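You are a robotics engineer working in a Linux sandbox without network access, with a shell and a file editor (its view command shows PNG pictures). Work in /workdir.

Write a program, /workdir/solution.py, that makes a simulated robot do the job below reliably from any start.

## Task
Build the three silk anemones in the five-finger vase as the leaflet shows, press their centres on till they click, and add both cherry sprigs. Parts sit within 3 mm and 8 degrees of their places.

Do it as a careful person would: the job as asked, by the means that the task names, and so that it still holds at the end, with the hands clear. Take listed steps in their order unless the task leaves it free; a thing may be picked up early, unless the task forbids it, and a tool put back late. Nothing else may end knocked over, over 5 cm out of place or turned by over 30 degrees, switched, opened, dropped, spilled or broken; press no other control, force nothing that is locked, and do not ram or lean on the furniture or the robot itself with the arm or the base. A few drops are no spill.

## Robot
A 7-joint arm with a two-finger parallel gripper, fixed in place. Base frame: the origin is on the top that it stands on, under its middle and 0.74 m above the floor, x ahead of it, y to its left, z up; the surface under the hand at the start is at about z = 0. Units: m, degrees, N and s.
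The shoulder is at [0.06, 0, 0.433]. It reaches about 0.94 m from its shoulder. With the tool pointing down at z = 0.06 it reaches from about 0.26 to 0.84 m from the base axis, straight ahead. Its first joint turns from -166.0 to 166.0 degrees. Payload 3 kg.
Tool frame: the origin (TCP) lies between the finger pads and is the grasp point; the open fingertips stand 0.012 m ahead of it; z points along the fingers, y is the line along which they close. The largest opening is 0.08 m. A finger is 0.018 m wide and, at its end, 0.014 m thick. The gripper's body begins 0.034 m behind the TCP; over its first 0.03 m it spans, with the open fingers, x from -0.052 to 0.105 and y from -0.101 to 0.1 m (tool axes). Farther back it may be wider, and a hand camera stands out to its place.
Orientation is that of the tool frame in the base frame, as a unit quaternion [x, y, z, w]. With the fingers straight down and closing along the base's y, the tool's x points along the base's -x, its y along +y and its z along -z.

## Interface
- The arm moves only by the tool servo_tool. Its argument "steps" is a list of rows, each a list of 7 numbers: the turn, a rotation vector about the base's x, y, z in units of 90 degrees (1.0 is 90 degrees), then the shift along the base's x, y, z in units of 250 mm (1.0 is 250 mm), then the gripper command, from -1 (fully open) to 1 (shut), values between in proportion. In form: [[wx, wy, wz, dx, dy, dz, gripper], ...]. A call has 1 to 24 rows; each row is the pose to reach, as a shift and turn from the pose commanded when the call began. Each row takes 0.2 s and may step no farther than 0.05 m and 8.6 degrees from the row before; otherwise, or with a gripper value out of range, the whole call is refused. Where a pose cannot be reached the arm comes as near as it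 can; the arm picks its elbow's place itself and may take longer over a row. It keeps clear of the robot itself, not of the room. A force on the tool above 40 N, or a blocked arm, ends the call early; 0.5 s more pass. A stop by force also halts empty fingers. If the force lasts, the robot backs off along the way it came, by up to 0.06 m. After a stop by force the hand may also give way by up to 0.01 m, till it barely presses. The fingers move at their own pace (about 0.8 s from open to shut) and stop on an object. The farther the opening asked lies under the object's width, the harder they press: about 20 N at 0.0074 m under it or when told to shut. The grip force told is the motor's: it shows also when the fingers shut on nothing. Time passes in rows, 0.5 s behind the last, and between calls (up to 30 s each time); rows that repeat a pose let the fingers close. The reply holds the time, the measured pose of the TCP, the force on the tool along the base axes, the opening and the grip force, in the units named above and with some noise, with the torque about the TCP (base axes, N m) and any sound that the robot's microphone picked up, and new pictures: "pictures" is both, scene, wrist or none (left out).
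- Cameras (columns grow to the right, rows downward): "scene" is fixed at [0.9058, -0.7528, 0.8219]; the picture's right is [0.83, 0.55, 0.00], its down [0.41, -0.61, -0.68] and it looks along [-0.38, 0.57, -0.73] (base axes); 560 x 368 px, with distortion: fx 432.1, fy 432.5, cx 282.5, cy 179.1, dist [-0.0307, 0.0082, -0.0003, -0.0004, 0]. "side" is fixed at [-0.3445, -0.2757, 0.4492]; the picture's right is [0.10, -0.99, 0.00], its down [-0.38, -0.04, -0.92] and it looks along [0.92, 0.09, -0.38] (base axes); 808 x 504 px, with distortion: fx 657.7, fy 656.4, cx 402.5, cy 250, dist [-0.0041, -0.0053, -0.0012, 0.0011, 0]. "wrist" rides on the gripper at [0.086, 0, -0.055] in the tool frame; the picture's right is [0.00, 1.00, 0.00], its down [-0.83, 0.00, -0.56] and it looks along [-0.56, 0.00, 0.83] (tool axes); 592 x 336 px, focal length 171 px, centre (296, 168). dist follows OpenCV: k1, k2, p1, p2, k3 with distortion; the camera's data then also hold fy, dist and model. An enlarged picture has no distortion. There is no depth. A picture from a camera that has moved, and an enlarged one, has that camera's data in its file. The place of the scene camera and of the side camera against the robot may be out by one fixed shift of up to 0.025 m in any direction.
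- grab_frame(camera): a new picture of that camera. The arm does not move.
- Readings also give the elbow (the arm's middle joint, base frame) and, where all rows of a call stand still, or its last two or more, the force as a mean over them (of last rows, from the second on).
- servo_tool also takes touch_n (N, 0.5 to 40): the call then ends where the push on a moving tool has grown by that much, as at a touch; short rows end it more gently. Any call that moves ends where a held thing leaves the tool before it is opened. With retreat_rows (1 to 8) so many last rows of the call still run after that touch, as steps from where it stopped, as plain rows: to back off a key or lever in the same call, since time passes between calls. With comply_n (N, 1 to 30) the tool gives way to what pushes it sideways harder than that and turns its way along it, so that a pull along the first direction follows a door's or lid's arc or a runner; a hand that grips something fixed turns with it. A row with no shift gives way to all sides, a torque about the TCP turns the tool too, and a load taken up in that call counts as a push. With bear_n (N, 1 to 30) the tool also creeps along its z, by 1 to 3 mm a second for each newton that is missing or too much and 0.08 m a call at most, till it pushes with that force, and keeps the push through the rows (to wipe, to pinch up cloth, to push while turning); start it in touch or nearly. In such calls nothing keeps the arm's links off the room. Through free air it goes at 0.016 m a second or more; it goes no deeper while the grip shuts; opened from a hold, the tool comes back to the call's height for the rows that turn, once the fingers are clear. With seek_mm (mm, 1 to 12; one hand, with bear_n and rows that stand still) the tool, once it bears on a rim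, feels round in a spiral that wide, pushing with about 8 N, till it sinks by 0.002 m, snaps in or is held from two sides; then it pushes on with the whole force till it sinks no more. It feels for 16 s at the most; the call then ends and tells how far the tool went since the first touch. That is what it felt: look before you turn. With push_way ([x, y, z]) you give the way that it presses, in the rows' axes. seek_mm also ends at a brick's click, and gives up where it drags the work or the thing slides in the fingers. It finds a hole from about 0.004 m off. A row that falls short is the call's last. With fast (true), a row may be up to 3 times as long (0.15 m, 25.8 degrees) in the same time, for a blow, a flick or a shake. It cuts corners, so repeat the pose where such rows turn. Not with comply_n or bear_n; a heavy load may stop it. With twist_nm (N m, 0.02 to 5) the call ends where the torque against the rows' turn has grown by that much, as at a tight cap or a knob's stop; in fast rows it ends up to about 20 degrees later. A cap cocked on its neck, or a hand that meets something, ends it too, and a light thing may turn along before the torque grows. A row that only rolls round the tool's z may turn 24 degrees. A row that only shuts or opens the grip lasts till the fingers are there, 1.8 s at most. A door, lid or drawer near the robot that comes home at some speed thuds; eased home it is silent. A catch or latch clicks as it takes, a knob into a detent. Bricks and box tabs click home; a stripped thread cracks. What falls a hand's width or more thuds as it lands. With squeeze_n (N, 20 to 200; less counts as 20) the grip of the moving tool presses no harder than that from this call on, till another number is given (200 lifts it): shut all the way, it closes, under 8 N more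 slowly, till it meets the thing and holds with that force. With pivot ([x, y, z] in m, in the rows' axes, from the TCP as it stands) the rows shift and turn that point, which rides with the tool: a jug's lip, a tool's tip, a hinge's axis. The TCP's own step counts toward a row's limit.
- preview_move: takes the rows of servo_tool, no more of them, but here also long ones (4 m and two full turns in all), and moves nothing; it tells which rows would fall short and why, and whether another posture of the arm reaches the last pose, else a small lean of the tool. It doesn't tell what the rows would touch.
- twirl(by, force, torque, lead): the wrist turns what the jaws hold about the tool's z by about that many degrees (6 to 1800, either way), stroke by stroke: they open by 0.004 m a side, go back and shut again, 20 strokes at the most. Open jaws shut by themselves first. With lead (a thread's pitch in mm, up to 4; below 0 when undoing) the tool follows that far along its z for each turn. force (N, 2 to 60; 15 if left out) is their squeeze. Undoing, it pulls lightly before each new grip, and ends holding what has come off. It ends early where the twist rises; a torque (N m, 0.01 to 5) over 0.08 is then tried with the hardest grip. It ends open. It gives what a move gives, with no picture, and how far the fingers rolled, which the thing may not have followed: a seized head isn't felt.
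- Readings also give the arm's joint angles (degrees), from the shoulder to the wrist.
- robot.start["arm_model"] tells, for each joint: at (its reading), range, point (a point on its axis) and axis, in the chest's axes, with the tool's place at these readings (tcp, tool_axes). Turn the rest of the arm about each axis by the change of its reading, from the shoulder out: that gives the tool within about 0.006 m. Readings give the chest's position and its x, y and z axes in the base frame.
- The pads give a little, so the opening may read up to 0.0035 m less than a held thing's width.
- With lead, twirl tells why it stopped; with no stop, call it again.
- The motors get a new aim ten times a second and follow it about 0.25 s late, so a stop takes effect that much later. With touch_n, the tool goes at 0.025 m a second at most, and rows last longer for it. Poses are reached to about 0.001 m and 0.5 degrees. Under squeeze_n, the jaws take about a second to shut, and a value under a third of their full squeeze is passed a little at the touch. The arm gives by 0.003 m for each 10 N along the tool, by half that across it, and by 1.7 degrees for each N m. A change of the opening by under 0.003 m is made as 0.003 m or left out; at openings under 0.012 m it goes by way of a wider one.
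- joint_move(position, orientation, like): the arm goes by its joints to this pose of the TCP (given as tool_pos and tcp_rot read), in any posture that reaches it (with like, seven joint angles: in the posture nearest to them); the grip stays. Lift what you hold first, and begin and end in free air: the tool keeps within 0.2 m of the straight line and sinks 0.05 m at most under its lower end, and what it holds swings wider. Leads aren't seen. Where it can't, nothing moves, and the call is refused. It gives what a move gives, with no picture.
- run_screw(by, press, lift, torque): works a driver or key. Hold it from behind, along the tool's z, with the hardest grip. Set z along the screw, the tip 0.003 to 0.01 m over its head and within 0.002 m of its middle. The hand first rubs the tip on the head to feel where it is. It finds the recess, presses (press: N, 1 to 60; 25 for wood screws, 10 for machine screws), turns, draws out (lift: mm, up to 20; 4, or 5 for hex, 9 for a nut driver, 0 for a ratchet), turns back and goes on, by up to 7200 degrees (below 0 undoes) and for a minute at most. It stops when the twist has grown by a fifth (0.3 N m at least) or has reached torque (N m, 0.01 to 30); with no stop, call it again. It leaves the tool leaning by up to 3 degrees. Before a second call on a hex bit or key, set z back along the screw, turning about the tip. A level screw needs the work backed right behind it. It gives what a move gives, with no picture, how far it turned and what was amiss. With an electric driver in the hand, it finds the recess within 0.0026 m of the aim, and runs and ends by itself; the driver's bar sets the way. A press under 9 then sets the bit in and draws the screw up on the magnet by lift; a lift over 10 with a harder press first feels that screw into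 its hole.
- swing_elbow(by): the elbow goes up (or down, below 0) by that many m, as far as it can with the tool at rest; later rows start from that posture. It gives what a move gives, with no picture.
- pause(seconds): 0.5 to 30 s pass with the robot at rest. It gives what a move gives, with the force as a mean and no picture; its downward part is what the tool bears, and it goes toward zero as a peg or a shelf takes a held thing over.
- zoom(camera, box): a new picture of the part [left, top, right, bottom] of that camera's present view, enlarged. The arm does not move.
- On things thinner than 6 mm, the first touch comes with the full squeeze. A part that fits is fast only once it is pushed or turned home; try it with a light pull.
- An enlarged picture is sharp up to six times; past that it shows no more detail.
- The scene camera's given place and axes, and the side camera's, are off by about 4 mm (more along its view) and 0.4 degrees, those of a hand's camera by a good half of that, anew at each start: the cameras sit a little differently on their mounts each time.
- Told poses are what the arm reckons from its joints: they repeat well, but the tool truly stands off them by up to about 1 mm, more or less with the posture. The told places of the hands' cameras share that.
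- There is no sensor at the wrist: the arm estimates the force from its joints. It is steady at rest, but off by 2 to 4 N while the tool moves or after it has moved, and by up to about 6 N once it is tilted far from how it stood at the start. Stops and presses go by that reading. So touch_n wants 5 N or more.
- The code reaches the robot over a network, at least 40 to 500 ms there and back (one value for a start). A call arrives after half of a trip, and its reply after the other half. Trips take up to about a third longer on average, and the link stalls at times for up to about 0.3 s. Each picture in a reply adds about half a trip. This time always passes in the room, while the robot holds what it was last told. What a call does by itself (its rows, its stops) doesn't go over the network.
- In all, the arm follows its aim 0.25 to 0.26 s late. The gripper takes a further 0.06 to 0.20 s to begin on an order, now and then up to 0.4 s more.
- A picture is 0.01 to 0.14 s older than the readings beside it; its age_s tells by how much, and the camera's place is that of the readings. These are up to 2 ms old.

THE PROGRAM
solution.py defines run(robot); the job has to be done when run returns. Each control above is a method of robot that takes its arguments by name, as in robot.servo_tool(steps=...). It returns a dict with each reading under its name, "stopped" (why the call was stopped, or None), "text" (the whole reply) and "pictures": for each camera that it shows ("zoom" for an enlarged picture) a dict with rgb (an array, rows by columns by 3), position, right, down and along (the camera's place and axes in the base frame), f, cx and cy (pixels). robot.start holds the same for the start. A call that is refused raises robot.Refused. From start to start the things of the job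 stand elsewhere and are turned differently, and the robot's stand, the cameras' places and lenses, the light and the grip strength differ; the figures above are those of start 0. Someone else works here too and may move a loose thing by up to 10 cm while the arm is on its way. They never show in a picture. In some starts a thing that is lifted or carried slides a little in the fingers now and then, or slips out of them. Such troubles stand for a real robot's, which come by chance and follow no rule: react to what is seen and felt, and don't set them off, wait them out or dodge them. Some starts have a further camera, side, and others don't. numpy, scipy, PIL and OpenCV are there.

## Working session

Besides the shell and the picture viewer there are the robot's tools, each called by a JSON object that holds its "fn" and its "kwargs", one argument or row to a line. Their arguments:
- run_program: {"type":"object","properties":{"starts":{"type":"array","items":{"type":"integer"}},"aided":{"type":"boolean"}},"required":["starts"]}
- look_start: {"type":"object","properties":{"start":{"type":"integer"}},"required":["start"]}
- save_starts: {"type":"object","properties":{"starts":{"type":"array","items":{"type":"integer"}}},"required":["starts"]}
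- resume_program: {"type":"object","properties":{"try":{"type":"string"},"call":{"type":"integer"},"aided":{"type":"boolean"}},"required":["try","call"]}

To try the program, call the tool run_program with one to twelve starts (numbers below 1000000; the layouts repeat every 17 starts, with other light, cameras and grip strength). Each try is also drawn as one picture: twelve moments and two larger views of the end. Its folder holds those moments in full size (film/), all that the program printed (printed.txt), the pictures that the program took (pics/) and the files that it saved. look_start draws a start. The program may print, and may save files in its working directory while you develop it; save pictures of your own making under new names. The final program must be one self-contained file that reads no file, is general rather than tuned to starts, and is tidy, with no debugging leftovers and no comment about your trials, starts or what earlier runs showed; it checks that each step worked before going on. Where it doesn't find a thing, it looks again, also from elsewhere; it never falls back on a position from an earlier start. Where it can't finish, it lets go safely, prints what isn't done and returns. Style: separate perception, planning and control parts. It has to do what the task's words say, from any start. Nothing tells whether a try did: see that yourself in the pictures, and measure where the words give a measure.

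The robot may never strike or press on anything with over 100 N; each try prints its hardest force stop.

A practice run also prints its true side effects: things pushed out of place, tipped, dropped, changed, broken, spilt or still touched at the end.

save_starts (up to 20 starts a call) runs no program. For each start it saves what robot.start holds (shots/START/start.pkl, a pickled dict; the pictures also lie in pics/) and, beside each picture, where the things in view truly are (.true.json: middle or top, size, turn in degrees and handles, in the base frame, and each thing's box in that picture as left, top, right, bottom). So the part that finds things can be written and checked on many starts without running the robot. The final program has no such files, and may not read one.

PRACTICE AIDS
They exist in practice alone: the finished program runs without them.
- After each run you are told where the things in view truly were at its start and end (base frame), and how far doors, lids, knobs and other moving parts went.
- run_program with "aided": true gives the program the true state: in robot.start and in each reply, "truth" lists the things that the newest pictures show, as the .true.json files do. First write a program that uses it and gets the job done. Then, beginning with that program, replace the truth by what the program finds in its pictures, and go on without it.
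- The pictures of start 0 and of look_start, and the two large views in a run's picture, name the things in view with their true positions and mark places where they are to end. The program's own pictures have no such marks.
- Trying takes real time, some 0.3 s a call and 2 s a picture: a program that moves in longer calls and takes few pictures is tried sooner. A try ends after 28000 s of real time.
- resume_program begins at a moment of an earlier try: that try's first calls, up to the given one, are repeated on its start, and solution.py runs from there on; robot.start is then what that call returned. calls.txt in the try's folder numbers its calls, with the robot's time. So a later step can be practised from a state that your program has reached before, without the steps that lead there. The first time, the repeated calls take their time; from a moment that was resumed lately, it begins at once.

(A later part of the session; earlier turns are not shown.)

```bash
cd /workdir; cat dev/src/34_plans.py dev/src/40_control.py
```

```text
# ======================================================================================
# Planning: views, grasps and placings
# ======================================================================================

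YAWS = np.radians(np.arange(0.0, 360.0, 10.0))
HOVER = 0.045


@dataclass
class Plan:
    """A pose in free air with its posture, and the pose that the hand goes on to from there."""
    cost: float
    q: np.ndarray
    ready: Pose
    work: Pose = None
    pitch: float = 0.0


def pose_holding(held, target, near):
    """The tool's pose that puts a spot given in tool axes on the target, turned least from near."""
    axis = near @ held.axis
    R = turn(unit(np.cross(axis, target.axis)) * np.radians(angle_between(axis, target.axis))) @ near
    return Pose(target.foot - R @ held.foot, R)


def grip_height(kind, pitch):
    """The height on the part's axis at which the TCP holds it."""
    return kind.hold + 0.012 * np.cos(np.radians(pitch)) + 0.009 * abs(np.sin(np.radians(pitch)))


def held_spot(kind, pitch):
    """Where a part lies in tool axes when it is grasped at this pitch."""
    axis = UP @ tool_rotation(0.0, pitch)
    return Spot(-axis * grip_height(kind, pitch), axis)


def open_width(kind):
    return min(0.08, max(0.024, kind.widths[1] + 0.012))


def load_boxes(kind, held):
    """Boxes in tool axes round a held part."""
    boxes = []
    for low, high in sliding_window_view(np.linspace(0, kind.height, int(kind.height / 0.03) + 2), 2):
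        radius = kind.radius_at(np.linspace(low, high, 9)).max()
        points = np.vstack([circle(held.at(height), held.axis, radius, 12) for height in (low, high)])
        boxes.append((points.min(0), points.max(0)))
    return np.array(boxes)


def crowding(gap, roomy):
    return np.maximum(0, 1 - gap / roomy) ** 2


class Planner:
    """Chooses among the ways to hold the hand: in reach, clear of things, with a free view."""

    def __init__(self, kinematics, mount):
        self.kin, self.mount = kinematics, mount

    def _best(self, space, ready, work, costs, opening, near, pitch=0.0):
        best = None
        for i in np.argsort(costs):
            if not np.isfinite(costs[i]) or (best and costs[i] >= best.cost - 0.05):
                break
            poses = [Pose(pose.p[i], pose.R[i]) for pose in (ready, work) if pose]
            posture = space.posture(poses, opening, near)
            if posture and (best is None or costs[i] + posture[0] < best.cost):
                best = Plan(costs[i] + posture[0], posture[1], poses[0], poses[-1], pitch)
        return best

    def _sight(self, space, poses, target):
        return space.sight_gap(poses.p + poses.R @ self.mount.p, target)

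    def overhead(self, space, under, target, outward, near):
        """The camera high over a place, or as near it as the arm reaches well, aimed at the target
        with the picture's long side along outward."""
        rel = (under - self.kin.shoulder) * [1, 1, 0]
        aside = rel - outward * (rel @ outward)
        rel = aside + outward * max(rel @ outward, np.sqrt(max(0.3 ** 2 - aside @ aside, 0)))
        under = self.kin.shoulder * [1, 1, 0] + unit(rel) * min(np.linalg.norm(rel), 0.6)
        yaw = np.arctan2(outward[1], outward[0]) + np.radians([90, -90, 90, -90])
        eyes = under + np.outer([0.47, 0.47, 0.52, 0.52], UP)
        sight = target - eyes
        R = tool_rotation(yaw, np.degrees(np.arctan2(np.sum(sight * heading(yaw), 1), -sight[:, 2])) - 20)
        poses = Pose(eyes - R @ self.mount.p, R)
        return self._best(space, poses, None, np.where(space.hand_gap(poses, 0.08) > 0.02, 0.0, np.inf), 0.08, near)

    def view(self, space, target, distance, yaws, slants, aheads, near, opening=0.08, costs=0.0):
        """A pose that shows the target from one of these yaws and slants (degrees from upright),
        with the line of sight one of these angles ahead of the tool's axis."""
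        yaw, slant, ahead = (a.ravel() for a in np.meshgrid(yaws, slants, aheads, indexing="ij"))
        costs = np.repeat(np.broadcast_to(costs, len(yaws)), len(slants) * len(aheads))
        R = tool_rotation(yaw, slant - ahead)
        eyes = target + distance * (UP * np.cos(np.radians(slant))[:, None]
                                    - heading(yaw) * np.sin(np.radians(slant))[:, None])
        poses = Pose(eyes - R @ self.mount.p, R)
        gaps = space.hand_gap(poses, opening)
        first = eyes + 0.8 * (target - eyes)
        sight = np.array([space.sight_gap(eye[None], end)[0] for eye, end in zip(eyes, first)])
        costs = costs + 0.01 * (np.abs(slant - slants[0]) + np.abs(ahead - aheads[0])) + 2 * crowding(sight, 0.02)
        return self._best(space, poses, None, np.where(gaps > 0.02, costs, np.inf), opening, near)

    def grasp(self, space, part, pitch, near, avoid=None):
        """The hand over the part and round it; the space holds everything but the part."""
        kind, spot = part.kind, part.spot
        R = tool_rotation(YAWS, pitch, spot.axis)
        work = Pose(np.tile(spot.at(grip_height(kind, pitch)), (len(YAWS), 1)), R)
        back = np.broadcast_to(spot.axis, work.p.shape) if part.sunk else -R[:, :, 2]
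        ready, opening = work.shifted(back * HOVER), open_width(kind)
        gaps = np.min([space.hand_gap(work.shifted(back * HOVER * share), opening, low_pads=True)
                       for share in (0, 0.5, 1)], 0)
        seen = spot.at(0.05 if kind is SPRIG else kind.height - 0.006)
        costs = (3 * crowding(gaps, 0.02) + 2 * crowding(self._sight(space, ready, seen + UP * 0.004), 0.012)
                 + 2 * crowding(self._sight(space, work, seen + UP * 0.004), 0.012))
        if avoid is not None:
            costs += 3 * (R[:, :, 0] @ avoid[:, 0] > 0.6)
        return self._best(space, ready, work, np.where(gaps > 0.003, costs, np.inf), opening, near, pitch)

    def placing(self, space, kind, held, entry, depths, near, avoid=None):
        """The held part over an entry (a pin's tip or a tube's mouth), and as deep as it may go.

        Depths are those of its foot under the entry: where it waits (below 0), the least at which
        it may be let go, and where it sits home.
        """
        upright = frame_about(held.axis * [-1, 1, -1]).T @ np.diag([-1.0, 1.0, -1.0])
        R = frame_about(entry.axis) @ turn(YAWS[:, None] * UP) @ upright
        level = Pose(entry.foot - R @ held.foot, R)
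        wait, least, home = depths
        ready, width = level.shifted(-entry.axis * wait), open_width(kind)
        depth, gaps = np.full(len(YAWS), np.nan), space.hand_gap(ready, width, load_boxes(kind, held))
        for deeper in np.linspace(least, home, 5):
            gap = space.hand_gap(level.shifted(-entry.axis * deeper), width)
            goes = (gap > 0.005) | ((deeper == least) & (gap > 0.001))
            goes &= np.isfinite(depth) | (deeper == least)
            depth, gaps = np.where(goes, deeper, depth), np.where(deeper == least, np.minimum(gaps, gap), gaps)
        costs = (3 * crowding(gaps, 0.015) + (home - depth) * 20
                 + 3 * crowding(self._sight(space, ready, entry.at(0.004)), 0.008))
        if avoid is not None:
            costs += 3 * (R[:, :, 0] @ avoid[:, 0] > 0.6)
        work = level.shifted(-entry.axis * np.nan_to_num(depth)[:, None])
        return self._best(space, ready, work, np.where(np.isfinite(depth) & (gaps > 0), costs, np.inf), width, near)

# ======================================================================================
# Control
# ======================================================================================

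class Arm:
    """The robot's controls in metres and poses, with the pose it was last told kept track of."""

    FULL_OPENING = 0.08

    def __init__(self, robot):
        self.robot = robot
        self.heard = ""
        self._read(robot.start)
        self.aim = self.pose
        self.asked = min(self.opening, self.FULL_OPENING)
        self.camera_error = np.zeros(6)
        self.lens = Picture(robot.start["pictures"]["wrist"])
        self.mount = Pose(self.pose.to_tool(self.lens.eye), self.pose.R.T @ self.lens.R)

    def _read(self, reply):
        self.pose = Pose(np.array(reply["tool_pos"], float), Rotation.from_quat(reply["tcp_rot"]).as_matrix())
        self.q = np.radians(reply["joint angles"])
        self.opening = reply["grip_width"]
        self.force = np.array(reply["contact_force"], float)
        self.text = reply["text"]
        self.heard += self.text

    def _servo(self, rows, end, **options):
        """Send the rows; True if all of them ran."""
        reply = self.robot.servo_tool(steps=[[float(x) for x in row] for row in rows], **options)
        self._read(reply)
        cut_short = bool(reply["stopped"]) or "out of reach" in self.text
        give = 0.003 + 0.0004 * np.linalg.norm(self.force)
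        if cut_short or np.linalg.norm(self.pose.p - end.p) > give:
            self.aim = self.pose
            return False
        self.aim = end
        return True

    def _rows(self, target, step):
        shift, spin = target.p - self.aim.p, rotvec_of(target.R @ self.aim.R.T)
        count = max(1, int(np.ceil(max(np.linalg.norm(shift) / step, np.degrees(np.linalg.norm(spin)) / 6))))
        grip = float(np.clip(1 - 2 * self.asked / self.FULL_OPENING, -1, 1))
        shares = np.arange(1, count + 1) / count
        return [[*(spin * s / (np.pi / 2)), *(shift * s / 0.25), grip] for s in shares], shift, spin

    def line(self, target, step=0.02, rest=1, **options):
        """Straight move; False if a touch, a force or the arm's reach ended it early."""
        while True:
            rows, shift, spin = self._rows(target, step)
            if len(rows) + rest <= 24:
                return self._servo(rows + rows[-1:] * rest, target, **options)
            share = min(20, len(rows) - 1) / len(rows)
            end = Pose(self.aim.p + shift * share, turn(spin * share) @ self.aim.R)
            if not self._servo(rows[:min(20, len(rows) - 1)], end, **options):
                return False

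    def settle(self, target, within=0.0003, tries=3):
        """Go to the target and take out what the joints' friction leaves over."""
        if not self.line(target):
            return False
        for _ in range(tries):
            miss = target.p - self.pose.p
            if np.linalg.norm(miss) < within * 1.5:
                break
            if not self.line(self.aim.shifted(miss * 0.8)):
                return False
        return True

    def can_reach(self, target):
        rows, _, _ = self._rows(target, 0.02)
        return "fall short" not in self.robot.preview_move(
            steps=[[float(x) for x in row] for row in rows[-24:]])["text"]

    def grip(self, opening, **options):
        self.asked = opening
        self.line(self.aim, rest=2, **options)

    def joint_move(self, pose, q):
        try:
            reply = self.robot.joint_move(position=[float(x) for x in pose.p],
                                          orientation=[float(x) for x in Rotation.from_matrix(pose.R).as_quat()],
                                          like=[float(x) for x in np.degrees(q)])
        except self.robot.Refused:
            return False
        self._read(reply)
        arrived = not reply["stopped"] and np.linalg.norm(self.pose.p - pose.p) < 0.004
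        self.aim = pose if arrived else self.pose
        return arrived

    def _pixels(self, points):
        self.lens.told = Pose(self.pose.to_base(self.mount.p), self.pose.R @ self.mount.R)
        return np.clip(self.lens.correct(self.camera_error).project(points), 0, self.lens.size)

    def _zoom(self, middle, factor):
        half = self.lens.size / factor / 2
        middle = np.clip(middle, half, self.lens.size - half)
        reply = self.robot.zoom(camera="wrist", box=[float(x) for x in (*(middle - half), *(middle + half))])
        return Picture(reply["pictures"]["zoom"], self.camera_error, self.pose, self.opening)

    def look(self, points):
        """A picture of the hand's camera, enlarged so far as these points stay in it."""
        uv = self._pixels(points)
        factor = (self.lens.size / np.maximum(np.ptp(uv, axis=0), 1)).min()
        return self._zoom((uv.min(0) + uv.max(0)) / 2, np.clip(factor, 1.05, 6.0))

    def look_ahead(self, target):
        """All that the hand's camera sees short of the fingers, round the target."""
        return self._zoom([self._pixels(target)[0], 0.0], 1.56)

    def look_from_afar(self):
        """Pictures of the cameras that are fixed in the room."""
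        names = [name for name in self.robot.start["pictures"] if name != "wrist"]
        return [Picture(self.robot.grab_frame(camera=name)["pictures"][name]) for name in names]
```

```bash
cd /workdir; cat dev/src/50_task.py dev/dbg.py
```

```text
# ======================================================================================
# The job
# ======================================================================================

class Trouble(Exception):
    """A step didn't work out."""


class Dropped(Trouble):
    """The held part has left the fingers."""


FLOWERS = {0: "red", 4: "blue", 2: "white"}    # tube and colour; the tall middle one is dressed last
STEPS = ([(2, LONG_STEM, None), (0, SHORT_STEM, None), (4, SHORT_STEM, None)]
         + [(tube, kind, colour if kind in RINGS else None)
            for kind in (CALYX, LARGE_RING, SMALL_RING, CENTRE) for tube, colour in FLOWERS.items()]
         + [(1, SPRIG, None), (3, SPRIG, None)])
PITCHES = (0, -10, 10, -20, -30, 20, -40, -50)


class Job:
    def __init__(self, robot):
        self.arm, self.kin = Arm(robot), Kinematics(robot.start)
        self.planner = Planner(self.kin, self.arm.mount)
        self.scene = Scene(find_table([Picture(data) for data in robot.start["pictures"].values()]))
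        self.part = self.held = None     # what the fingers hold, and its spot in tool axes

    # ---- moving ----

    def space(self, without=()):
        return Space(self.kin, self.scene.spheres(without), self.scene.walls())

    def check_hold(self):
        if self.part is not None and self.arm.opening < self.part.kind.widths[0]:
            raise Dropped(f"the {self.part} left the fingers")

    def travel(self, plan, space=None):
        arm = self.arm
        load = None if self.part is None else load_boxes(self.part.kind, self.held)
        way = PathPlanner(space or self.space(), arm.opening, load).plan(arm.q, plan.q)
        if way is None:
            raise Trouble("no free way for the arm")
        for q in way:
            arrived = arm.joint_move(self.kin.forward(q), q)
            self.check_hold()
            if not arrived:
                raise Trouble("the arm was stopped on its way")

    # ---- looking round ----

    def overview(self):
        """Pictures of the whole table from high above."""
        table, arm, pictures = self.scene.table, self.arm, []
        walls = [(table.place(0.0, side * table.half[1]), -side * table.across) for side in (1, -1)]
        walls = [wall for wall in walls if Space(self.kin, robot_stand(), [wall]).gap(arm.q[None], 0.08)[0] > 0]
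        lid = sheet(table.place(*-table.half) + UP * 0.2, table.along * 2 * table.half[0],
                    table.across * 2 * table.half[1], 0.08)
        lid = lid[np.linalg.norm((lid - self.kin.shoulder)[:, :2], axis=1) > 0.2]
        space = Space(self.kin, np.vstack([robot_stand(), balls(lid, 0.06)]), walls)
        outward = np.sign(table.along @ (table.middle - self.kin.shoulder))
        for place in np.array([(0, 1), (1, 1), (1, -1), (0, -1), (-1, -1), (-1, 1)]) * outward:
            target = table.place(*(place * table.half * [0.6, 0.5]))
            plan = self.planner.overhead(space, table.place(*(place * table.half * [0.5, 0.3])), target,
                                         table.along * outward, arm.q)
            if plan:
                self.travel(plan, space)
                pictures.append(arm.look_ahead(target))
        return pictures

    def look_round(self):
        scene = self.scene
        pictures = self.overview()
        scene.table = find_table(pictures)
        scene.leaflet, scene.vase = find_leaflet(pictures, scene.table), find_vase(pictures, scene.table)
        scene.rack = rack = find_rack(pictures, scene.table, scene.vase)
        scene.loose = [Part(LONG_STEM, "green", rack.hole(index)) for index in range(5)]
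        self.calibrate()
        for picture in pictures:
            picture.correct(self.arm.camera_error)
        scene.leaflet = find_leaflet(pictures, scene.table)
        scene.rack = find_rack(pictures, scene.table, scene.vase)
        loose = find_loose(pictures, scene.table, scene.spheres())
        scene.loose = self.look_at_rack() + loose

    def calibrate(self):
        """Find the vase's exact place, and how the hand's camera sits, from several sides."""
        arm, vase, space, pictures = self.arm, self.scene.vase, self.space(), []
        target = vase.mouth(2).foot
        for side in range(4):
            spread = np.radians([0, -15, 15, -30, 30])
            plan = self.planner.view(space, target, 0.15, vase.yaw + np.pi / 4 + side * np.pi / 2 + spread,
                                     [35, 25, 15], [35, 25], arm.q, costs=np.abs(spread))
            if plan:
                self.travel(plan, space)
                pictures.append(arm.look(vase.spheres()[-70:, :3]))
        vase, fit = fit_vase(vase, pictures, 0.012, np.array([0.003] * 3 + [0.3] * 3))
        arm.camera_error = fit.camera_error
        self.scene.vase = vase

    def look_at_rack(self):
        rack, arm, space = self.scene.rack, self.arm, self.space()
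        spread = np.radians([0, -20, 20, -40, 40])
        yaws = np.concatenate([rack.yaw + side * np.pi / 2 + spread for side in (1, -1)])
        plan = self.planner.view(space, rack.place([0, 0, 0.08]), 0.27, yaws, [40, 30], [30, 20, 40], arm.q,
                                 costs=np.tile(np.abs(spread), 2))
        self.travel(plan, space)
        picture = arm.look(rack.place([(s, 0, z) for s in (-0.11, 0.11) for z in (0.0, 0.17)]))
        return find_racked([picture], rack)

    # ---- picking up ----

    def look_at(self, kind, spot, margin, low=0.0):
        return self.arm.look(np.vstack([circle(spot.at(height), spot.axis, kind.radius + margin, 8)
                                        for height in (low - margin / 2, kind.height + margin / 2)]))

    def measure(self, part, radius):
        """Look at a part that stands on the table or in the rack; False if it isn't there."""
        picture = self.look_at(part.kind, part.spot, radius, part.sunk)
        lean = 1.5 if part.sunk else 0.0
        spot, fit = fit_part(part, [picture], Pose(part.spot.at(part.sunk), np.eye(3)),
                             [radius / 2, radius / 2, 0.0002, lean, lean, 0], radius, self.scene.spheres([part]))
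        if fit.support > 0.3:
            part.spot = spot
        return fit.support > 0.3

    def pick(self, part, plan):
        arm, kind = self.arm, part.kind
        arm.grip(open_width(kind))
        self.travel(plan)
        if not self.measure(part, 0.012):
            raise Trouble(f"the {part} isn't where it was")
        held = held_spot(kind, plan.pitch)
        back = plan.ready.p - plan.work.p
        grasp = pose_holding(held, part.spot, plan.work.R)
        arm.line(grasp.shifted(back * 0.6), rest=0)
        if not arm.line(grasp, touch_n=8):
            raise Trouble(f"the hand met something on its way to the {part}")
        if not self.measure(part, 0.004):
            raise Trouble(f"the {part} isn't between the fingers")
        arm.settle(pose_holding(held, part.spot, plan.work.R))
        arm.grip(0.0)
        if not kind.widths[0] < arm.opening < kind.widths[1]:
            raise Trouble(f"the fingers didn't get the {part}")
        self.part, self.held = part, part.spot.in_tool(arm.pose)
        self.scene.loose.remove(part)
        arm.line(arm.aim.shifted(back), step=0.01)
        self.check_hold()

    # ---- putting in place ----

    def entry(self, tube):
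        stack = self.scene.stacks[tube]
        if not stack:
            return self.scene.vase.mouth(tube)
        return Spot(stack[0].spot.at(stack[0].kind.height), stack[0].spot.axis)

    def plan_placing(self, tube, kind, held):
        entry, stack = self.entry(tube), self.scene.stacks[tube]
        home = (entry.foot - self.scene.seat(tube, kind).foot) @ entry.axis
        least = 0.012 if not stack else 0.0045 if kind is CENTRE else 0.006
        wait = -0.025 if stack else -0.018
        return self.planner.placing(self.space(stack[:1]), kind, held, entry, (wait, least, home), self.arm.q)

    def measure_held(self):
        part, pose = self.part, self.arm.pose
        part.spot, part.sunk = self.held.in_base(pose), 0.0
        picture = self.look_at(part.kind, part.spot, 0.006)
        spot, fit = fit_part(part, [picture], pose, [0.002, 0.0007, 0.001, 1.5, 4, 0], 0.006)
        if fit.support < 0.3:
            raise Trouble(f"the {part} doesn't sit well in the fingers")
        self.held = spot.in_tool(pose)

    def measure_entry(self, tube):
        scene, stack, entry = self.scene, self.scene.stacks[tube], self.entry(tube)
        blockers = scene.spheres(stack + [scene.vase])
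        if self.part is not None:
            blockers = np.vstack([blockers, self.part.spheres()])
        if stack:
            picture = self.arm.look(np.vstack([circle(entry.at(z), entry.axis, 0.018, 8) for z in (0.004, -0.035)]))
            spot, fit = fit_pin(stack, [picture], 0.005, blockers)
        else:
            picture = self.arm.look(circle(entry.foot, entry.axis, 0.025, 8))
            spot, fit = fit_mouth(entry, [picture], 0.005, blockers)
        if fit.support < 0.3:
            raise Trouble("the vase isn't where it was")
        if not stack:
            return spot
        scene.move_stack(tube, fit.move)
        return self.entry(tube)

    def place(self, tube):
        arm, part, scene = self.arm, self.part, self.scene
        plan = self.plan_placing(tube, part.kind, self.held)
        if plan is None:
            raise Trouble(f"no way to put the {part} in place")
        depth = (self.entry(tube).foot - plan.work.to_base(self.held.foot)) @ self.entry(tube).axis
        self.travel(plan)
        self.measure_held()
        entry = self.measure_entry(tube)
        level = pose_holding(self.held, entry, arm.pose.R)
        arm.settle(level.shifted(entry.axis * 0.003))
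        home = (entry.foot - scene.seat(tube, part.kind).foot) @ entry.axis
        extra = 0.03 if not scene.stacks[tube] and part.kind in STEMS else 0.002 if depth > home - 0.0005 else 0
        arm.line(arm.aim.shifted(-entry.axis * (0.003 + depth + extra)), step=0.004, touch_n=7)
        self.check_hold()
        part.spot = self.held.in_base(arm.pose)
        reached = (entry.foot - part.spot.foot) @ entry.axis
        print("DEPTH", part, tube, round(reached * 1000, 1), round(depth * 1000, 1), round(home * 1000, 1))
        self.look_at(part.kind, part.spot, 0.008)
        if reached < min(depth, 0.015) - 0.002:
            arm.line(level.shifted(entry.axis * 0.025))
            raise Trouble(f"the {part} didn't go on")
        arm.grip(open_width(part.kind))
        self.part = self.held = None
        stack = scene.stacks[tube]
        part.spot = scene.seat(tube, part.kind) if stack else Spot(entry.at(-reached), entry.axis)
        part.sunk = 0.0 if stack else reached + 0.001
        stack.append(part)
        arm.line(arm.aim.shifted(entry.axis * 0.045), step=0.015)
        if len(stack) > 1:
            if part.kind is not CENTRE:
                self.measure_entry(tube)
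            spot, fit = fit_on_pin(part, stack[0], [self.look_at(part.kind, part.spot, 0.01)])
            print("SEAT", round((spot.foot - part.spot.foot) @ entry.axis * 1000, 2), angle_between(spot.axis, entry.axis).round(1))
        if part.kind is CENTRE:
            self.press(tube)

    def press(self, tube):
        arm, centre = self.arm, self.scene.stacks[tube][-1]
        arm.grip(0.0)
        tips = Spot(np.array([0, 0, 0.012]), -UP)
        top = pose_holding(tips, Spot(centre.spot.at(CENTRE.height), centre.spot.axis), arm.pose.R)
        arm.settle(top.shifted(centre.spot.axis * 0.01))
        arm.heard = ""
        for force in (6, 10, 10):
            arm.line(top.shifted(-centre.spot.axis * 0.012), step=0.003, touch_n=force)
            print("PRESS", force, ((arm.pose.p - top.p) @ centre.spot.axis * 1000).round(2), arm.force, arm.text)
            if "click" in arm.heard:
                break
        arm.line(top.shifted(centre.spot.axis * 0.04))
        spot, fit = fit_on_pin(centre, self.scene.stacks[tube][0], [self.look_at(CENTRE, centre.spot, 0.01)])
        print("SEAT", round((spot.foot - centre.spot.foot) @ centre.spot.axis * 1000, 2))

    def do_step(self, tube, kind, colour):
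        parts = [part for part in self.scene.loose if part.kind is kind and colour in (None, part.colour)]
        for pitch in PITCHES:
            if not self.plan_placing(tube, kind, held_spot(kind, pitch)):
                continue
            plans = [(self.planner.grasp(self.space([part]), part, pitch, self.arm.q), part) for part in parts]
            plans = [pair for pair in plans if pair[0]]
            if plans:
                plan, part = min(plans, key=lambda pair: pair[0].cost)
                self.pick(part, plan)
                return self.place(tube)
        raise Trouble(f"no way to take the {kind.name}")

    def run(self):
        self.look_round()
        for step in STEPS:
            self.do_step(*step)


def run(robot):
    Job(robot).run()


# ---------------- development hooks ----------------
import pickle as _pk, time as _t, traceback as _tb, re as _re, sys as _sys
np.set_printoptions(precision=2, suppress=True, linewidth=200)
_N = {'pic': 0, 'call': 0, 'job': None}
def _log(*a): print(f"[{_N['call']}]", *a)
_zoom0 = Arm._zoom
def _zoom1(self, *a):
    p = _zoom0(self, *a); _N['pic'] += 1; _N['call'] += 1; p.n = _N['pic']
    d = dict(p.data); d['rgb'] = cv2.imencode('.png', np.asarray(d['rgb']))[1]
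    _pk.dump((d, p.tool.p, p.tool.R, p.opening, p.error), open(f"p{p.n:03d}.pkl", 'wb'))
    return p
Arm._zoom = _zoom1
_read0 = Arm._read
def _read1(self, r):
    _read0(self, r); _N['call'] += 1; _N['truth'] = r.get('truth') or _N.get('truth')
    t = r['text']
    rest = [l for l in t.split('\n') if not _re.match(r'(clock|tool_pos|tcp_rot|contact_force|moment|grip_width|gripper_force|joint angles|elbow|chest)', l) and l.strip()]
    if rest and _N['call'] > 1: _log('   ~', ' | '.join(rest)[:260], 'F', self.force)
Arm._read = _read1
_run0 = Fit.run
def _run1(self, radius):
    _run0(self, radius)
    who = _sys._getframe(1).f_code.co_name + '<' + _sys._getframe(2).f_code.co_name
    x = self.x * self.spread
    _log('  fit', who, [getattr(p, 'n', 0) for p in self.pictures], 'sup %.2f vis %.2f' % (self.support, self.visible), x[:3] * 1e3, np.degrees(x[3:6]), *((x[6:9] * 1e3, np.degrees(x[9:])) if self.spread[6:].any() else ()))
    for p in self.pictures:
        im = p.rgb.copy()
        for e in self._edges(p):
            for u, v in p.project(e.points): cv2.circle(im, (int(u), int(v)), 0, (255, 0, 255) if e.rough else (255, 255, 0), -1)
        cv2.putText(im, f"{getattr(p, 'n', 0)} {who} {self.support:.2f}", (4, 328), 0, 0.5, (255, 255, 0), 1)
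        cv2.imwrite(f"f{getattr(p, 'n', 0):03d}.png", im[:, :, ::-1])
    return self
Fit.run = _run1
def _wrap(name, before=None, after=None):
    f = getattr(Job, name, None)
    if f is None: return
    def g(self, *a, **k):
        if before: _log(name, before(self, *a, **k))
        try: r = f(self, *a, **k)
        except Trouble as e:
            if not getattr(e, 'seen', 0): _log('!!', name, type(e).__name__, e); e.seen = 1
            raise
        if after: _log(name, '->', after(self, r))
        return r
    setattr(Job, name, g)
def _state(self, *a):
    _pk.dump(_dump(self), open(f"state{_N['call']:04d}.pkl", 'wb'))
    return f"{a[0]} {a[1].name} {a[2]} cpu {_t.process_time():.0f}"
def _dump(j):
    s = j.scene
    P = lambda p: (p.kind.name, p.colour, p.spot.foot, p.spot.axis, p.sunk)
    return dict(table=vars(s.table), **{k: getattr(s, k) and (getattr(s, k).middle, getattr(s, k).yaw) for k in ('vase', 'rack', 'leaflet')},
                loose=[P(p) for p in s.loose], stacks=[[P(p) for p in st] for st in s.stacks], err=j.arm.camera_error, q=j.arm.q)
_wrap('do_step', _state)
_wrap('look_round', None, lambda j, r: '; '.join(f"{p} {p.spot.foot[:2]*1e3}" for p in j.scene.loose) + f" vase {j.scene.vase}")
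_wrap('pick', lambda j, p, plan, *a: f"{p} {p.spot.foot*1e3} pitch {plan.pitch} cost {plan.cost:.2f} q {np.degrees(plan.q).round()}", lambda j, r: j.held and f"w {j.arm.opening*1e3:.1f} held {j.held.foot*1e3} {j.held.axis}")
_wrap('measure_held', None, lambda j, r: f"w {j.arm.opening*1e3:.1f} held {j.held.foot*1e3} {j.held.axis} q {np.degrees(j.arm.q).round()}")
for _n in ('place', 'press', 'travel', 'put_down', 'search', 'recover'): _wrap(_n)
_runjob = run
def run(robot):
    try: _runjob(robot)
    except Exception: print(_tb.format_exc()[-900:])
```

```bash
cd /workdir; cat dev/src/20_pictures.py dev/src/22_survey.py
```

```text
# ======================================================================================
# Perception: pictures and colours
# ======================================================================================

# For each colour, the margins by which the tones a and b lie inside its bounds.
COLOURS = {
    "table": lambda a, b: [(a - 0.075) / 0.05, (b + 0.24) / 0.08, (0.16 - b) / 0.1, (a + b + 0.05) / 0.07],
    "red": lambda a, b: [(-0.5 - a) / 0.3, (b + 0.38) / 0.1, (0.2 - b) / 0.08],
    "blue": lambda a, b: [(b - 0.24) / 0.16, (a + 0.08) / 0.1],
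    "green": lambda a, b: [(-0.25 - b) / 0.12, (a - 0.06) / 0.08],
    "pink": lambda a, b: [(-0.2 - a) / 0.15, (b - 0.04) / 0.08],
    "wood": lambda a, b: [(-0.04 - a) / 0.08, (-0.3 - b) / 0.1],
    "plain": lambda a, b: [(0.075 - a) / 0.05, (a + 0.3) / 0.08, (b + 0.38) / 0.08, (0.26 - b) / 0.08],
}


class Picture:
    """A picture with its camera. Pixel coordinates have the first pixel's middle at (0.5, 0.5)."""

    def __init__(self, data, error=None, tool=None, opening=None):
        self.data, self.tool, self.opening = data, tool, opening
        self.rgb = np.asarray(data["rgb"])
        self.size = np.array(self.rgb.shape[1::-1], float)
        self.focal = np.array([data["f"], data.get("fy", data["f"])], float)
        self.centre = np.array([data["cx"], data["cy"]], float)
        self.dist = data.get("dist")
        self._colours = {}
        u, _, v = np.linalg.svd(np.stack([data["right"], data["down"], data["along"]], 1))
        self.told = Pose(np.array(data["position"], float), u @ v)
        self.correct(np.zeros(6) if error is None else error)

    def correct(self, error):
        """Apply the camera's mounting error: a shift and a turn in its own axes."""
        self.error, self.eye, self.R = error, self.told.to_base(error[:3]), self.told.R @ turn(error[3:])
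        return self

    def project(self, points):
        local = (np.asarray(points) - self.eye) @ self.R
        xy = local[..., :2] / np.maximum(local[..., 2:], 1e-4)
        if self.dist is not None:
            k1, k2, p1, p2, k3 = self.dist
            x, y = np.moveaxis(np.clip(xy, -1.6, 1.6), -1, 0)
            r2 = x * x + y * y
            xy = xy * (1 + r2 * (k1 + r2 * (k2 + r2 * k3)))[..., None] + np.stack(
                [2 * p1 * x * y + p2 * (r2 + 2 * x * x), p1 * (r2 + 2 * y * y) + 2 * p2 * x * y], -1)
        return self.centre + self.focal * xy

    def rays(self, uv):
        xy = (np.asarray(uv) - self.centre) / self.focal
        return unit(np.concatenate([xy, np.ones_like(xy[..., :1])], -1) @ self.R.T)

    def on_plane(self, uv, point, normal=UP):
        rays = self.rays(uv)
        return self.eye + rays * (((point - self.eye) @ normal) / (rays @ normal))[..., None]

    def inside(self, uv, border=1.0):
        return np.all((uv > border) & (uv < self.size - border), -1)

    def scale(self, point):
        """Pixels for a metre at this point."""
        return self.focal[0] / max((point - self.eye) @ self.R[:, 2], 1e-3)

    def sample(self, image, uv):
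        """Values of an image of this picture's size at many places."""
        flat = np.clip(np.reshape(uv, (-1, 2)) - 0.5, -9, 9000).astype(np.float32)
        count, width = len(flat), 512
        flat = np.resize(flat, (-(-max(count, 1) // width), width, 2))
        values = cv2.remap(image, flat, None, cv2.INTER_LINEAR, borderMode=cv2.BORDER_REPLICATE)
        return values.reshape((-1,) + image.shape[2:])[:count].reshape(np.shape(uv)[:-1] + image.shape[2:])

    def behind_hand(self, points, grow=0.0006):
        """Which points the robot's own fingers or hand cover in this picture."""
        hidden = np.zeros(np.shape(points)[:-1], bool)
        if self.tool is None:
            return hidden
        eye = self.tool.to_tool(self.eye)
        way = self.tool.to_tool(points) - eye
        way = np.where(np.abs(way) < 1e-9, 1e-9, way)
        for low, high in hand_boxes(self.opening)[:7]:
            a, b = (low - grow - eye) / way, (high + grow - eye) / way
            enter, leave = np.minimum(a, b).max(-1), np.maximum(a, b).min(-1)
            hidden |= (enter < leave) & (enter > 0) & (enter < 1)
        return hidden

    @cached_property
    def smooth(self):
        return cv2.GaussianBlur(self.rgb.astype(np.float32), (0, 0), 0.7)

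    @cached_property
    def tones(self):
        """Log of green over red, of blue over green and of the brightest channel; the table's
        teal, where enough of it shows, takes out the camera's colour cast."""
        logs = np.log(self.smooth + 4)
        a, b = logs[..., 1] - logs[..., 0], logs[..., 2] - logs[..., 1]
        teal = (a > 0.05) & (b > -0.22) & (b < 0.14) & (a + b > -0.04)
        if teal.mean() > 0.04:
            a = a - np.clip(np.median(a[teal]) - 0.22, -0.07, 0.07)
            b = b - np.clip(np.median(b[teal]) + 0.05, -0.05, 0.05)
        return np.dstack([a, b, logs.max(2)]).astype(np.float32)

    def colour(self, name):
        """1 where the picture clearly has this colour, 0 where it clearly has not."""
        if name not in self._colours:
            margins = COLOURS[name](self.tones[..., 0], self.tones[..., 1])
            self._colours[name] = np.clip(0.5 + np.minimum.reduce(margins) / 2, 0, 1).astype(np.float32)
        return self._colours[name]

    def colour_at(self, name, points, unseen=np.nan):
        uv = self.project(points)
        return np.where(self.inside(uv), self.sample(self.colour(name), uv), unseen)


@dataclass
class Grid:
    """Square cells over the table's plane; rows run along y and columns along x."""
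    low: np.ndarray
    high: np.ndarray
    cell: float

    def points(self, height=0.0):
        x, y = np.meshgrid(*(np.arange(a, b, self.cell) for a, b in zip(self.low, self.high)))
        return np.dstack([x, y, np.full_like(x, height)])

    def place(self, column_row):
        xy = self.low + np.asarray(column_row) * self.cell
        return np.concatenate([xy, np.zeros_like(xy[..., :1])], -1)

    def index(self, points):
        return (np.asarray(points)[..., :2] - self.low) / self.cell


@dataclass
class Table:
    middle: np.ndarray
    along: np.ndarray
    half: np.ndarray

    @property
    def across(self):
        return np.cross(UP, self.along)

    def place(self, along, across):
        return self.middle + np.multiply.outer(along, self.along) + np.multiply.outer(across, self.across)

    def local(self, points):
        return (points - self.middle) @ np.stack([self.along, self.across], 1)

    def room(self, points):
        """Distance from the nearest edge, below 0 off the table."""
        return (self.half - np.abs(self.local(points))).min(-1)

    def grid(self, cell):
        corners = self.place(self.half[0] * np.array([1, 1, -1, -1]), self.half[1] * np.array([1, -1, 1, -1]))
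        return Grid(corners[:, :2].min(0), corners[:, :2].max(0), cell)


def find_table(pictures):
    """The rectangle round the largest patch of the table's colour in the plane z = 0."""
    grid = Grid(np.array([-1.0, -1.4]), np.array([1.6, 1.4]), 0.005)
    points = grid.points()
    seen = np.zeros(points.shape[:2], bool)
    for picture in pictures:
        seen |= picture.colour_at("table", points, 0.0) > 0.8
    labels, count = ndimage.label(ndimage.binary_opening(seen, iterations=2))
    if count == 0:
        return None
    sizes = np.bincount(labels.ravel())[1:]
    cells = np.argwhere(np.isin(labels, 1 + np.flatnonzero(sizes > 0.2 * sizes.max())))[:, ::-1]
    hull = grid.place(cv2.convexHull(cells.astype(np.int32))[:, 0].astype(float))
    outline = grid.place(cv2.approxPolyDP(cv2.convexHull(cells.astype(np.int32)), 2.5, True)[:, 0].astype(float))
    edges = np.roll(outline, -1, 0) - outline
    along = unit(edges[np.linalg.norm(edges, axis=1).argmax()])
    local = hull @ np.stack([along, np.cross(UP, along)], 1)
    middle, half = (local.max(0) + local.min(0)) / 2, np.ptp(local, axis=0) / 2
    table = Table(middle[0] * along + middle[1] * np.cross(UP, along), along, half)
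    return table if half[0] >= half[1] else Table(table.middle, table.across, half[::-1])


# ======================================================================================
# Perception: finding the things in pictures from above
# ======================================================================================

def solid_share(pictures, points, colours):
    """Above 0 where no picture shows bare table, by the share of them that show these colours."""
    bare = np.array([picture.colour_at("table", points) for picture in pictures])
    share = np.array([sum(picture.colour_at(name, points) for name in colours) for picture in pictures])
    views = np.isfinite(bare).sum(0)
    return (1 - np.nan_to_num(bare).max(0)) * np.minimum(np.nansum(share, 0) / np.maximum(views, 1) * 1.5, 1)


def patch(low, high, weight):
    """Points that fill a rectangle, with weights that sum to the given one."""
    points = sheet(np.array([*low, 0.0]), [high[0] - low[0], 0, 0], [0, high[1] - low[1], 0], 0.004)
    return balls(points, weight / len(points))


def bar_pattern(length, width, squareness):
    """Weighted points that score 1 on a lone bar of this size."""
    points = patch((-length / 2 - 0.016, -width / 2 - 0.016), (length / 2 + 0.016, width / 2 + 0.016), 1)[:, :3]

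    def within(grow):
        return np.sum(np.abs(points[:, :2] / [length / 2 + grow, width / 2 + grow]) ** squareness, 1) < 1
    inner, band = within(0), within(0.016) & ~within(0)
    return balls(points, inner / inner.sum() - band / band.sum())[inner | band]


def match_pattern(evidence, grid, pattern, yaws):
    """Where the weighted points score most on the map: (score, middle, yaw)."""
    evidence = evidence.astype(np.float32)
    reach = int(np.linalg.norm(pattern[:, :2], axis=1).max() / grid.cell) + 2
    best = (-np.inf, None, None)
    for yaw in yaws:
        cells = np.rint(Fixture(np.zeros(3), yaw).place(pattern[:, :3])[:, :2] / grid.cell).astype(int) + reach
        kernel = np.zeros((2 * reach + 1,) * 2, np.float32)
        np.add.at(kernel, (cells[:, 1], cells[:, 0]), pattern[:, 3])
        _, score, _, cell = cv2.minMaxLoc(cv2.filter2D(evidence, -1, kernel, borderType=cv2.BORDER_CONSTANT))
        best = max(best, (score, grid.place(np.array(cell, float)), yaw), key=lambda found: found[0])
    smooth = cv2.GaussianBlur(evidence, (0, 0), 1.0)

    def loss(x):
        cells = grid.index(Fixture(best[1] + [x[0], x[1], 0], best[2] + 10 * x[2]).place(pattern[:, :3]))
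        return -ndimage.map_coordinates(smooth, cells.T[::-1], order=1) @ pattern[:, 3]
    x = minimize(loss, np.zeros(3), method="Nelder-Mead",
                 options={"initial_simplex": np.eye(4, 3) * 0.003, "xatol": 2e-4, "fatol": 1e-3}).x
    return best[0], best[1] + [x[0], x[1], 0], best[2] + 10 * x[2]


def find_vase(pictures, table):
    grid = table.grid(0.004)
    points = grid.points(0.03)
    evidence = solid_share(pictures, points, ["plain"]) * (table.room(points) > 0)
    score, middle, yaw = match_pattern(evidence, grid, bar_pattern(*Vase.SIZE, 2.8), np.radians(range(0, 180, 4)))
    return Vase(middle, yaw) if score > 0.5 else None


def find_rack(pictures, table, vase):
    grid = table.grid(0.004)
    points = grid.points(Rack.HEIGHT - 0.004)
    evidence = solid_share(pictures, points, ["wood", "green", "pink"]) * (table.room(points) > 0.01)
    if vase is not None:
        evidence *= np.any(np.abs(vase.local(points)[..., :2]) > np.multiply(Vase.SIZE, 0.45), -1)
    score, middle, yaw = match_pattern(evidence, grid, bar_pattern(*Rack.SIZE, 12), np.radians(range(0, 180, 3)))
    return Rack(middle, yaw) if score > 0.45 else None


def find_leaflet(pictures, table):
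    grid = table.grid(0.005)
    points = grid.points(0.002)
    evidence = solid_share(pictures, points, ["plain"]) * (table.room(points) > 0)
    evidence *= box_gaps(np.array([STAND]) + [[-0.04], [0.04]], points + UP * 0.08) > 0
    evidence -= np.max([picture.colour_at("table", points, 0.0) for picture in pictures], 0)
    half = Leaflet.WIDTH / 2
    pattern = np.vstack([patch((-half, 0.002), (half, 0.15), 0.5), patch((-half, 0.002), (half, 0.016), 0.5),
                         patch((-half, -0.02), (half, -0.002), -0.7),
                         patch((-half - 0.03, -0.01), (-half - 0.002, 0.06), -0.15),
                         patch((half + 0.002, -0.01), (half + 0.03, 0.06), -0.15)])
    score, middle, yaw = match_pattern(evidence, grid, pattern, np.radians(range(0, 360, 3)))
    return Leaflet(middle, yaw) if score > 1.2 else None


def rod_evidence(pictures, spot, colour, low, high):
    """How surely the colour runs along the spot's axis between two heights, in each picture."""
    shares = []
    for picture in pictures:
        points = spot.at(np.linspace(low, high, 8))
        side = unit(np.cross(spot.axis, points[0] - picture.eye))
        values = picture.colour_at(colour, points[:, None] + np.linspace(-0.005, 0.005, 7)[:, None] * side)
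        if np.isfinite(values).all() and angle_between(picture.eye - points[0], spot.axis) > 12:
            shares.append(values.max(1).mean())
    return float(np.percentile(shares, 30)) if shares else 0.0


def find_racked(pictures, rack):
    """The stems and sprigs that stand in the rack."""
    holes = [rack.hole(index) for index in range(len(Rack.HOLES))]
    pink, green, tall = (np.array([rod_evidence(pictures, hole, *test) for hole in holes])
                         for test in (("pink", 0.082, 0.108), ("green", 0.05, 0.1), ("green", 0.118, 0.14)))
    sprigs = [i for i in np.argsort(green - pink)[:2] if pink[i] > 0.45]
    stems = [i for i in np.argsort(-tall) if i not in sprigs and green[i] > 0.4][:3]
    kinds = {i: LONG_STEM if i == stems[0] and tall[i] > 0.4 else SHORT_STEM for i in stems}
    return [Part(kinds.get(i, SPRIG), "green" if i in kinds else "pink", holes[i], Rack.HEIGHT - Rack.FLOOR)
            for i in stems + sprigs]


@dataclass
class Blob:
    """A patch of one colour with table round it, measured on the table."""
    colour: str
    middle: np.ndarray
    length: float
    width: float
    slant: float


def blobs_in(picture, table, blockers):
    masks = {name: picture.colour(name) > 0.5 for name in ("red", "blue", "green")}
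    hubs = ndimage.binary_dilation(ndimage.binary_fill_holes(masks["red"] | masks["blue"] | masks["green"]))
    masks["plain"] = (picture.colour("plain") > 0.5) & ~hubs
    found = []
    for colour, mask in masks.items():
        mask = ndimage.binary_opening(mask, np.ones((2, 2))).astype(np.uint8)
        for contour in cv2.findContours(mask, cv2.RETR_EXTERNAL, cv2.CHAIN_APPROX_NONE)[0]:
            uv = contour[:, 0] + 0.5
            if len(uv) < 10 or not picture.inside(uv, 2).all() or np.any(picture.rays(uv)[:, 2] > -0.4):
                continue
            outline = picture.on_plane(uv, UP * (0.014 if colour in ("red", "blue") else 0.011))
            (x, y), sides, _ = cv2.minAreaRect((outline[:, :2] * 1000).astype(np.float32))
            middle = np.array([x / 1000, y / 1000, 0.0])
            width, length = np.sort(sides) / 1000 + 1 / picture.scale(middle)
            if table.room(middle) < 0 or not 0.009 < width <= length < 0.085:
                continue
            if hidden_by(blockers, picture.eye, outline[::3]).mean() > 0.45 or picture.behind_hand(outline).any():
                continue
            around = outline + unit((outline - middle) * [1, 1, 0]) * 0.007
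            if np.mean(picture.colour_at("table", around, 0.0) > 0.3) < 0.5:
                continue
            if colour == "plain":
                inner = picture.sample(picture.tones, (uv + uv.mean(0)) / 2)[:, 2]
                outer = picture.sample(picture.tones, picture.project(around))[:, 2]
                darker = np.median(outer) - np.median(inner)
                name = "dark" if darker > (0.1 if length < 0.035 else 0.6) else "white"
            else:
                name = colour
            found.append(Blob(name, middle, length, width, angle_between(picture.eye - middle, UP)))
    return found


def kind_of(blob):
    size = blob.width if blob.slant > 25 else (blob.width + blob.length) / 2
    if blob.length > 1.7 * blob.width + 0.006:
        return None
    if blob.colour == "dark":
        return CENTRE if 0.01 < size < 0.027 else None
    if blob.colour == "green":
        return CALYX if 0.018 < size < 0.036 else None
    return None if size < 0.033 else SMALL_RING if size < 0.0515 else LARGE_RING


def find_loose(pictures, table, blockers):
    """The small parts that lie on the table, the best seen first."""
    groups = []
    for blob in sorted((blob for picture in pictures for blob in blobs_in(picture, table, blockers) if kind_of(blob)),
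                       key=lambda blob: blob.slant):
        group = next((group for group in groups if group[0].colour == blob.colour
                      and np.linalg.norm(group[0].middle - blob.middle) < 0.016), None)
        group.append(blob) if group else groups.append([blob])
    parts = []
    for group in sorted(groups, key=len, reverse=True):
        weights = np.array([np.cos(np.radians(blob.slant)) ** 6 for blob in group])
        middle = weights @ [blob.middle for blob in group] / weights.sum()
        bare = [picture.colour_at("table", circle(middle + UP * 0.008, UP, 0.004, 8)).mean() > 0.8
                for picture in pictures]
        kinds = [kind_of(blob) for blob in group]
        kind = max(kinds, key=lambda kind: weights[[other is kind for other in kinds]].sum())
        if sum(bare) < len(group):
            parts.append(Part(kind, group[0].colour, Spot(middle, UP)))
    return parts
```

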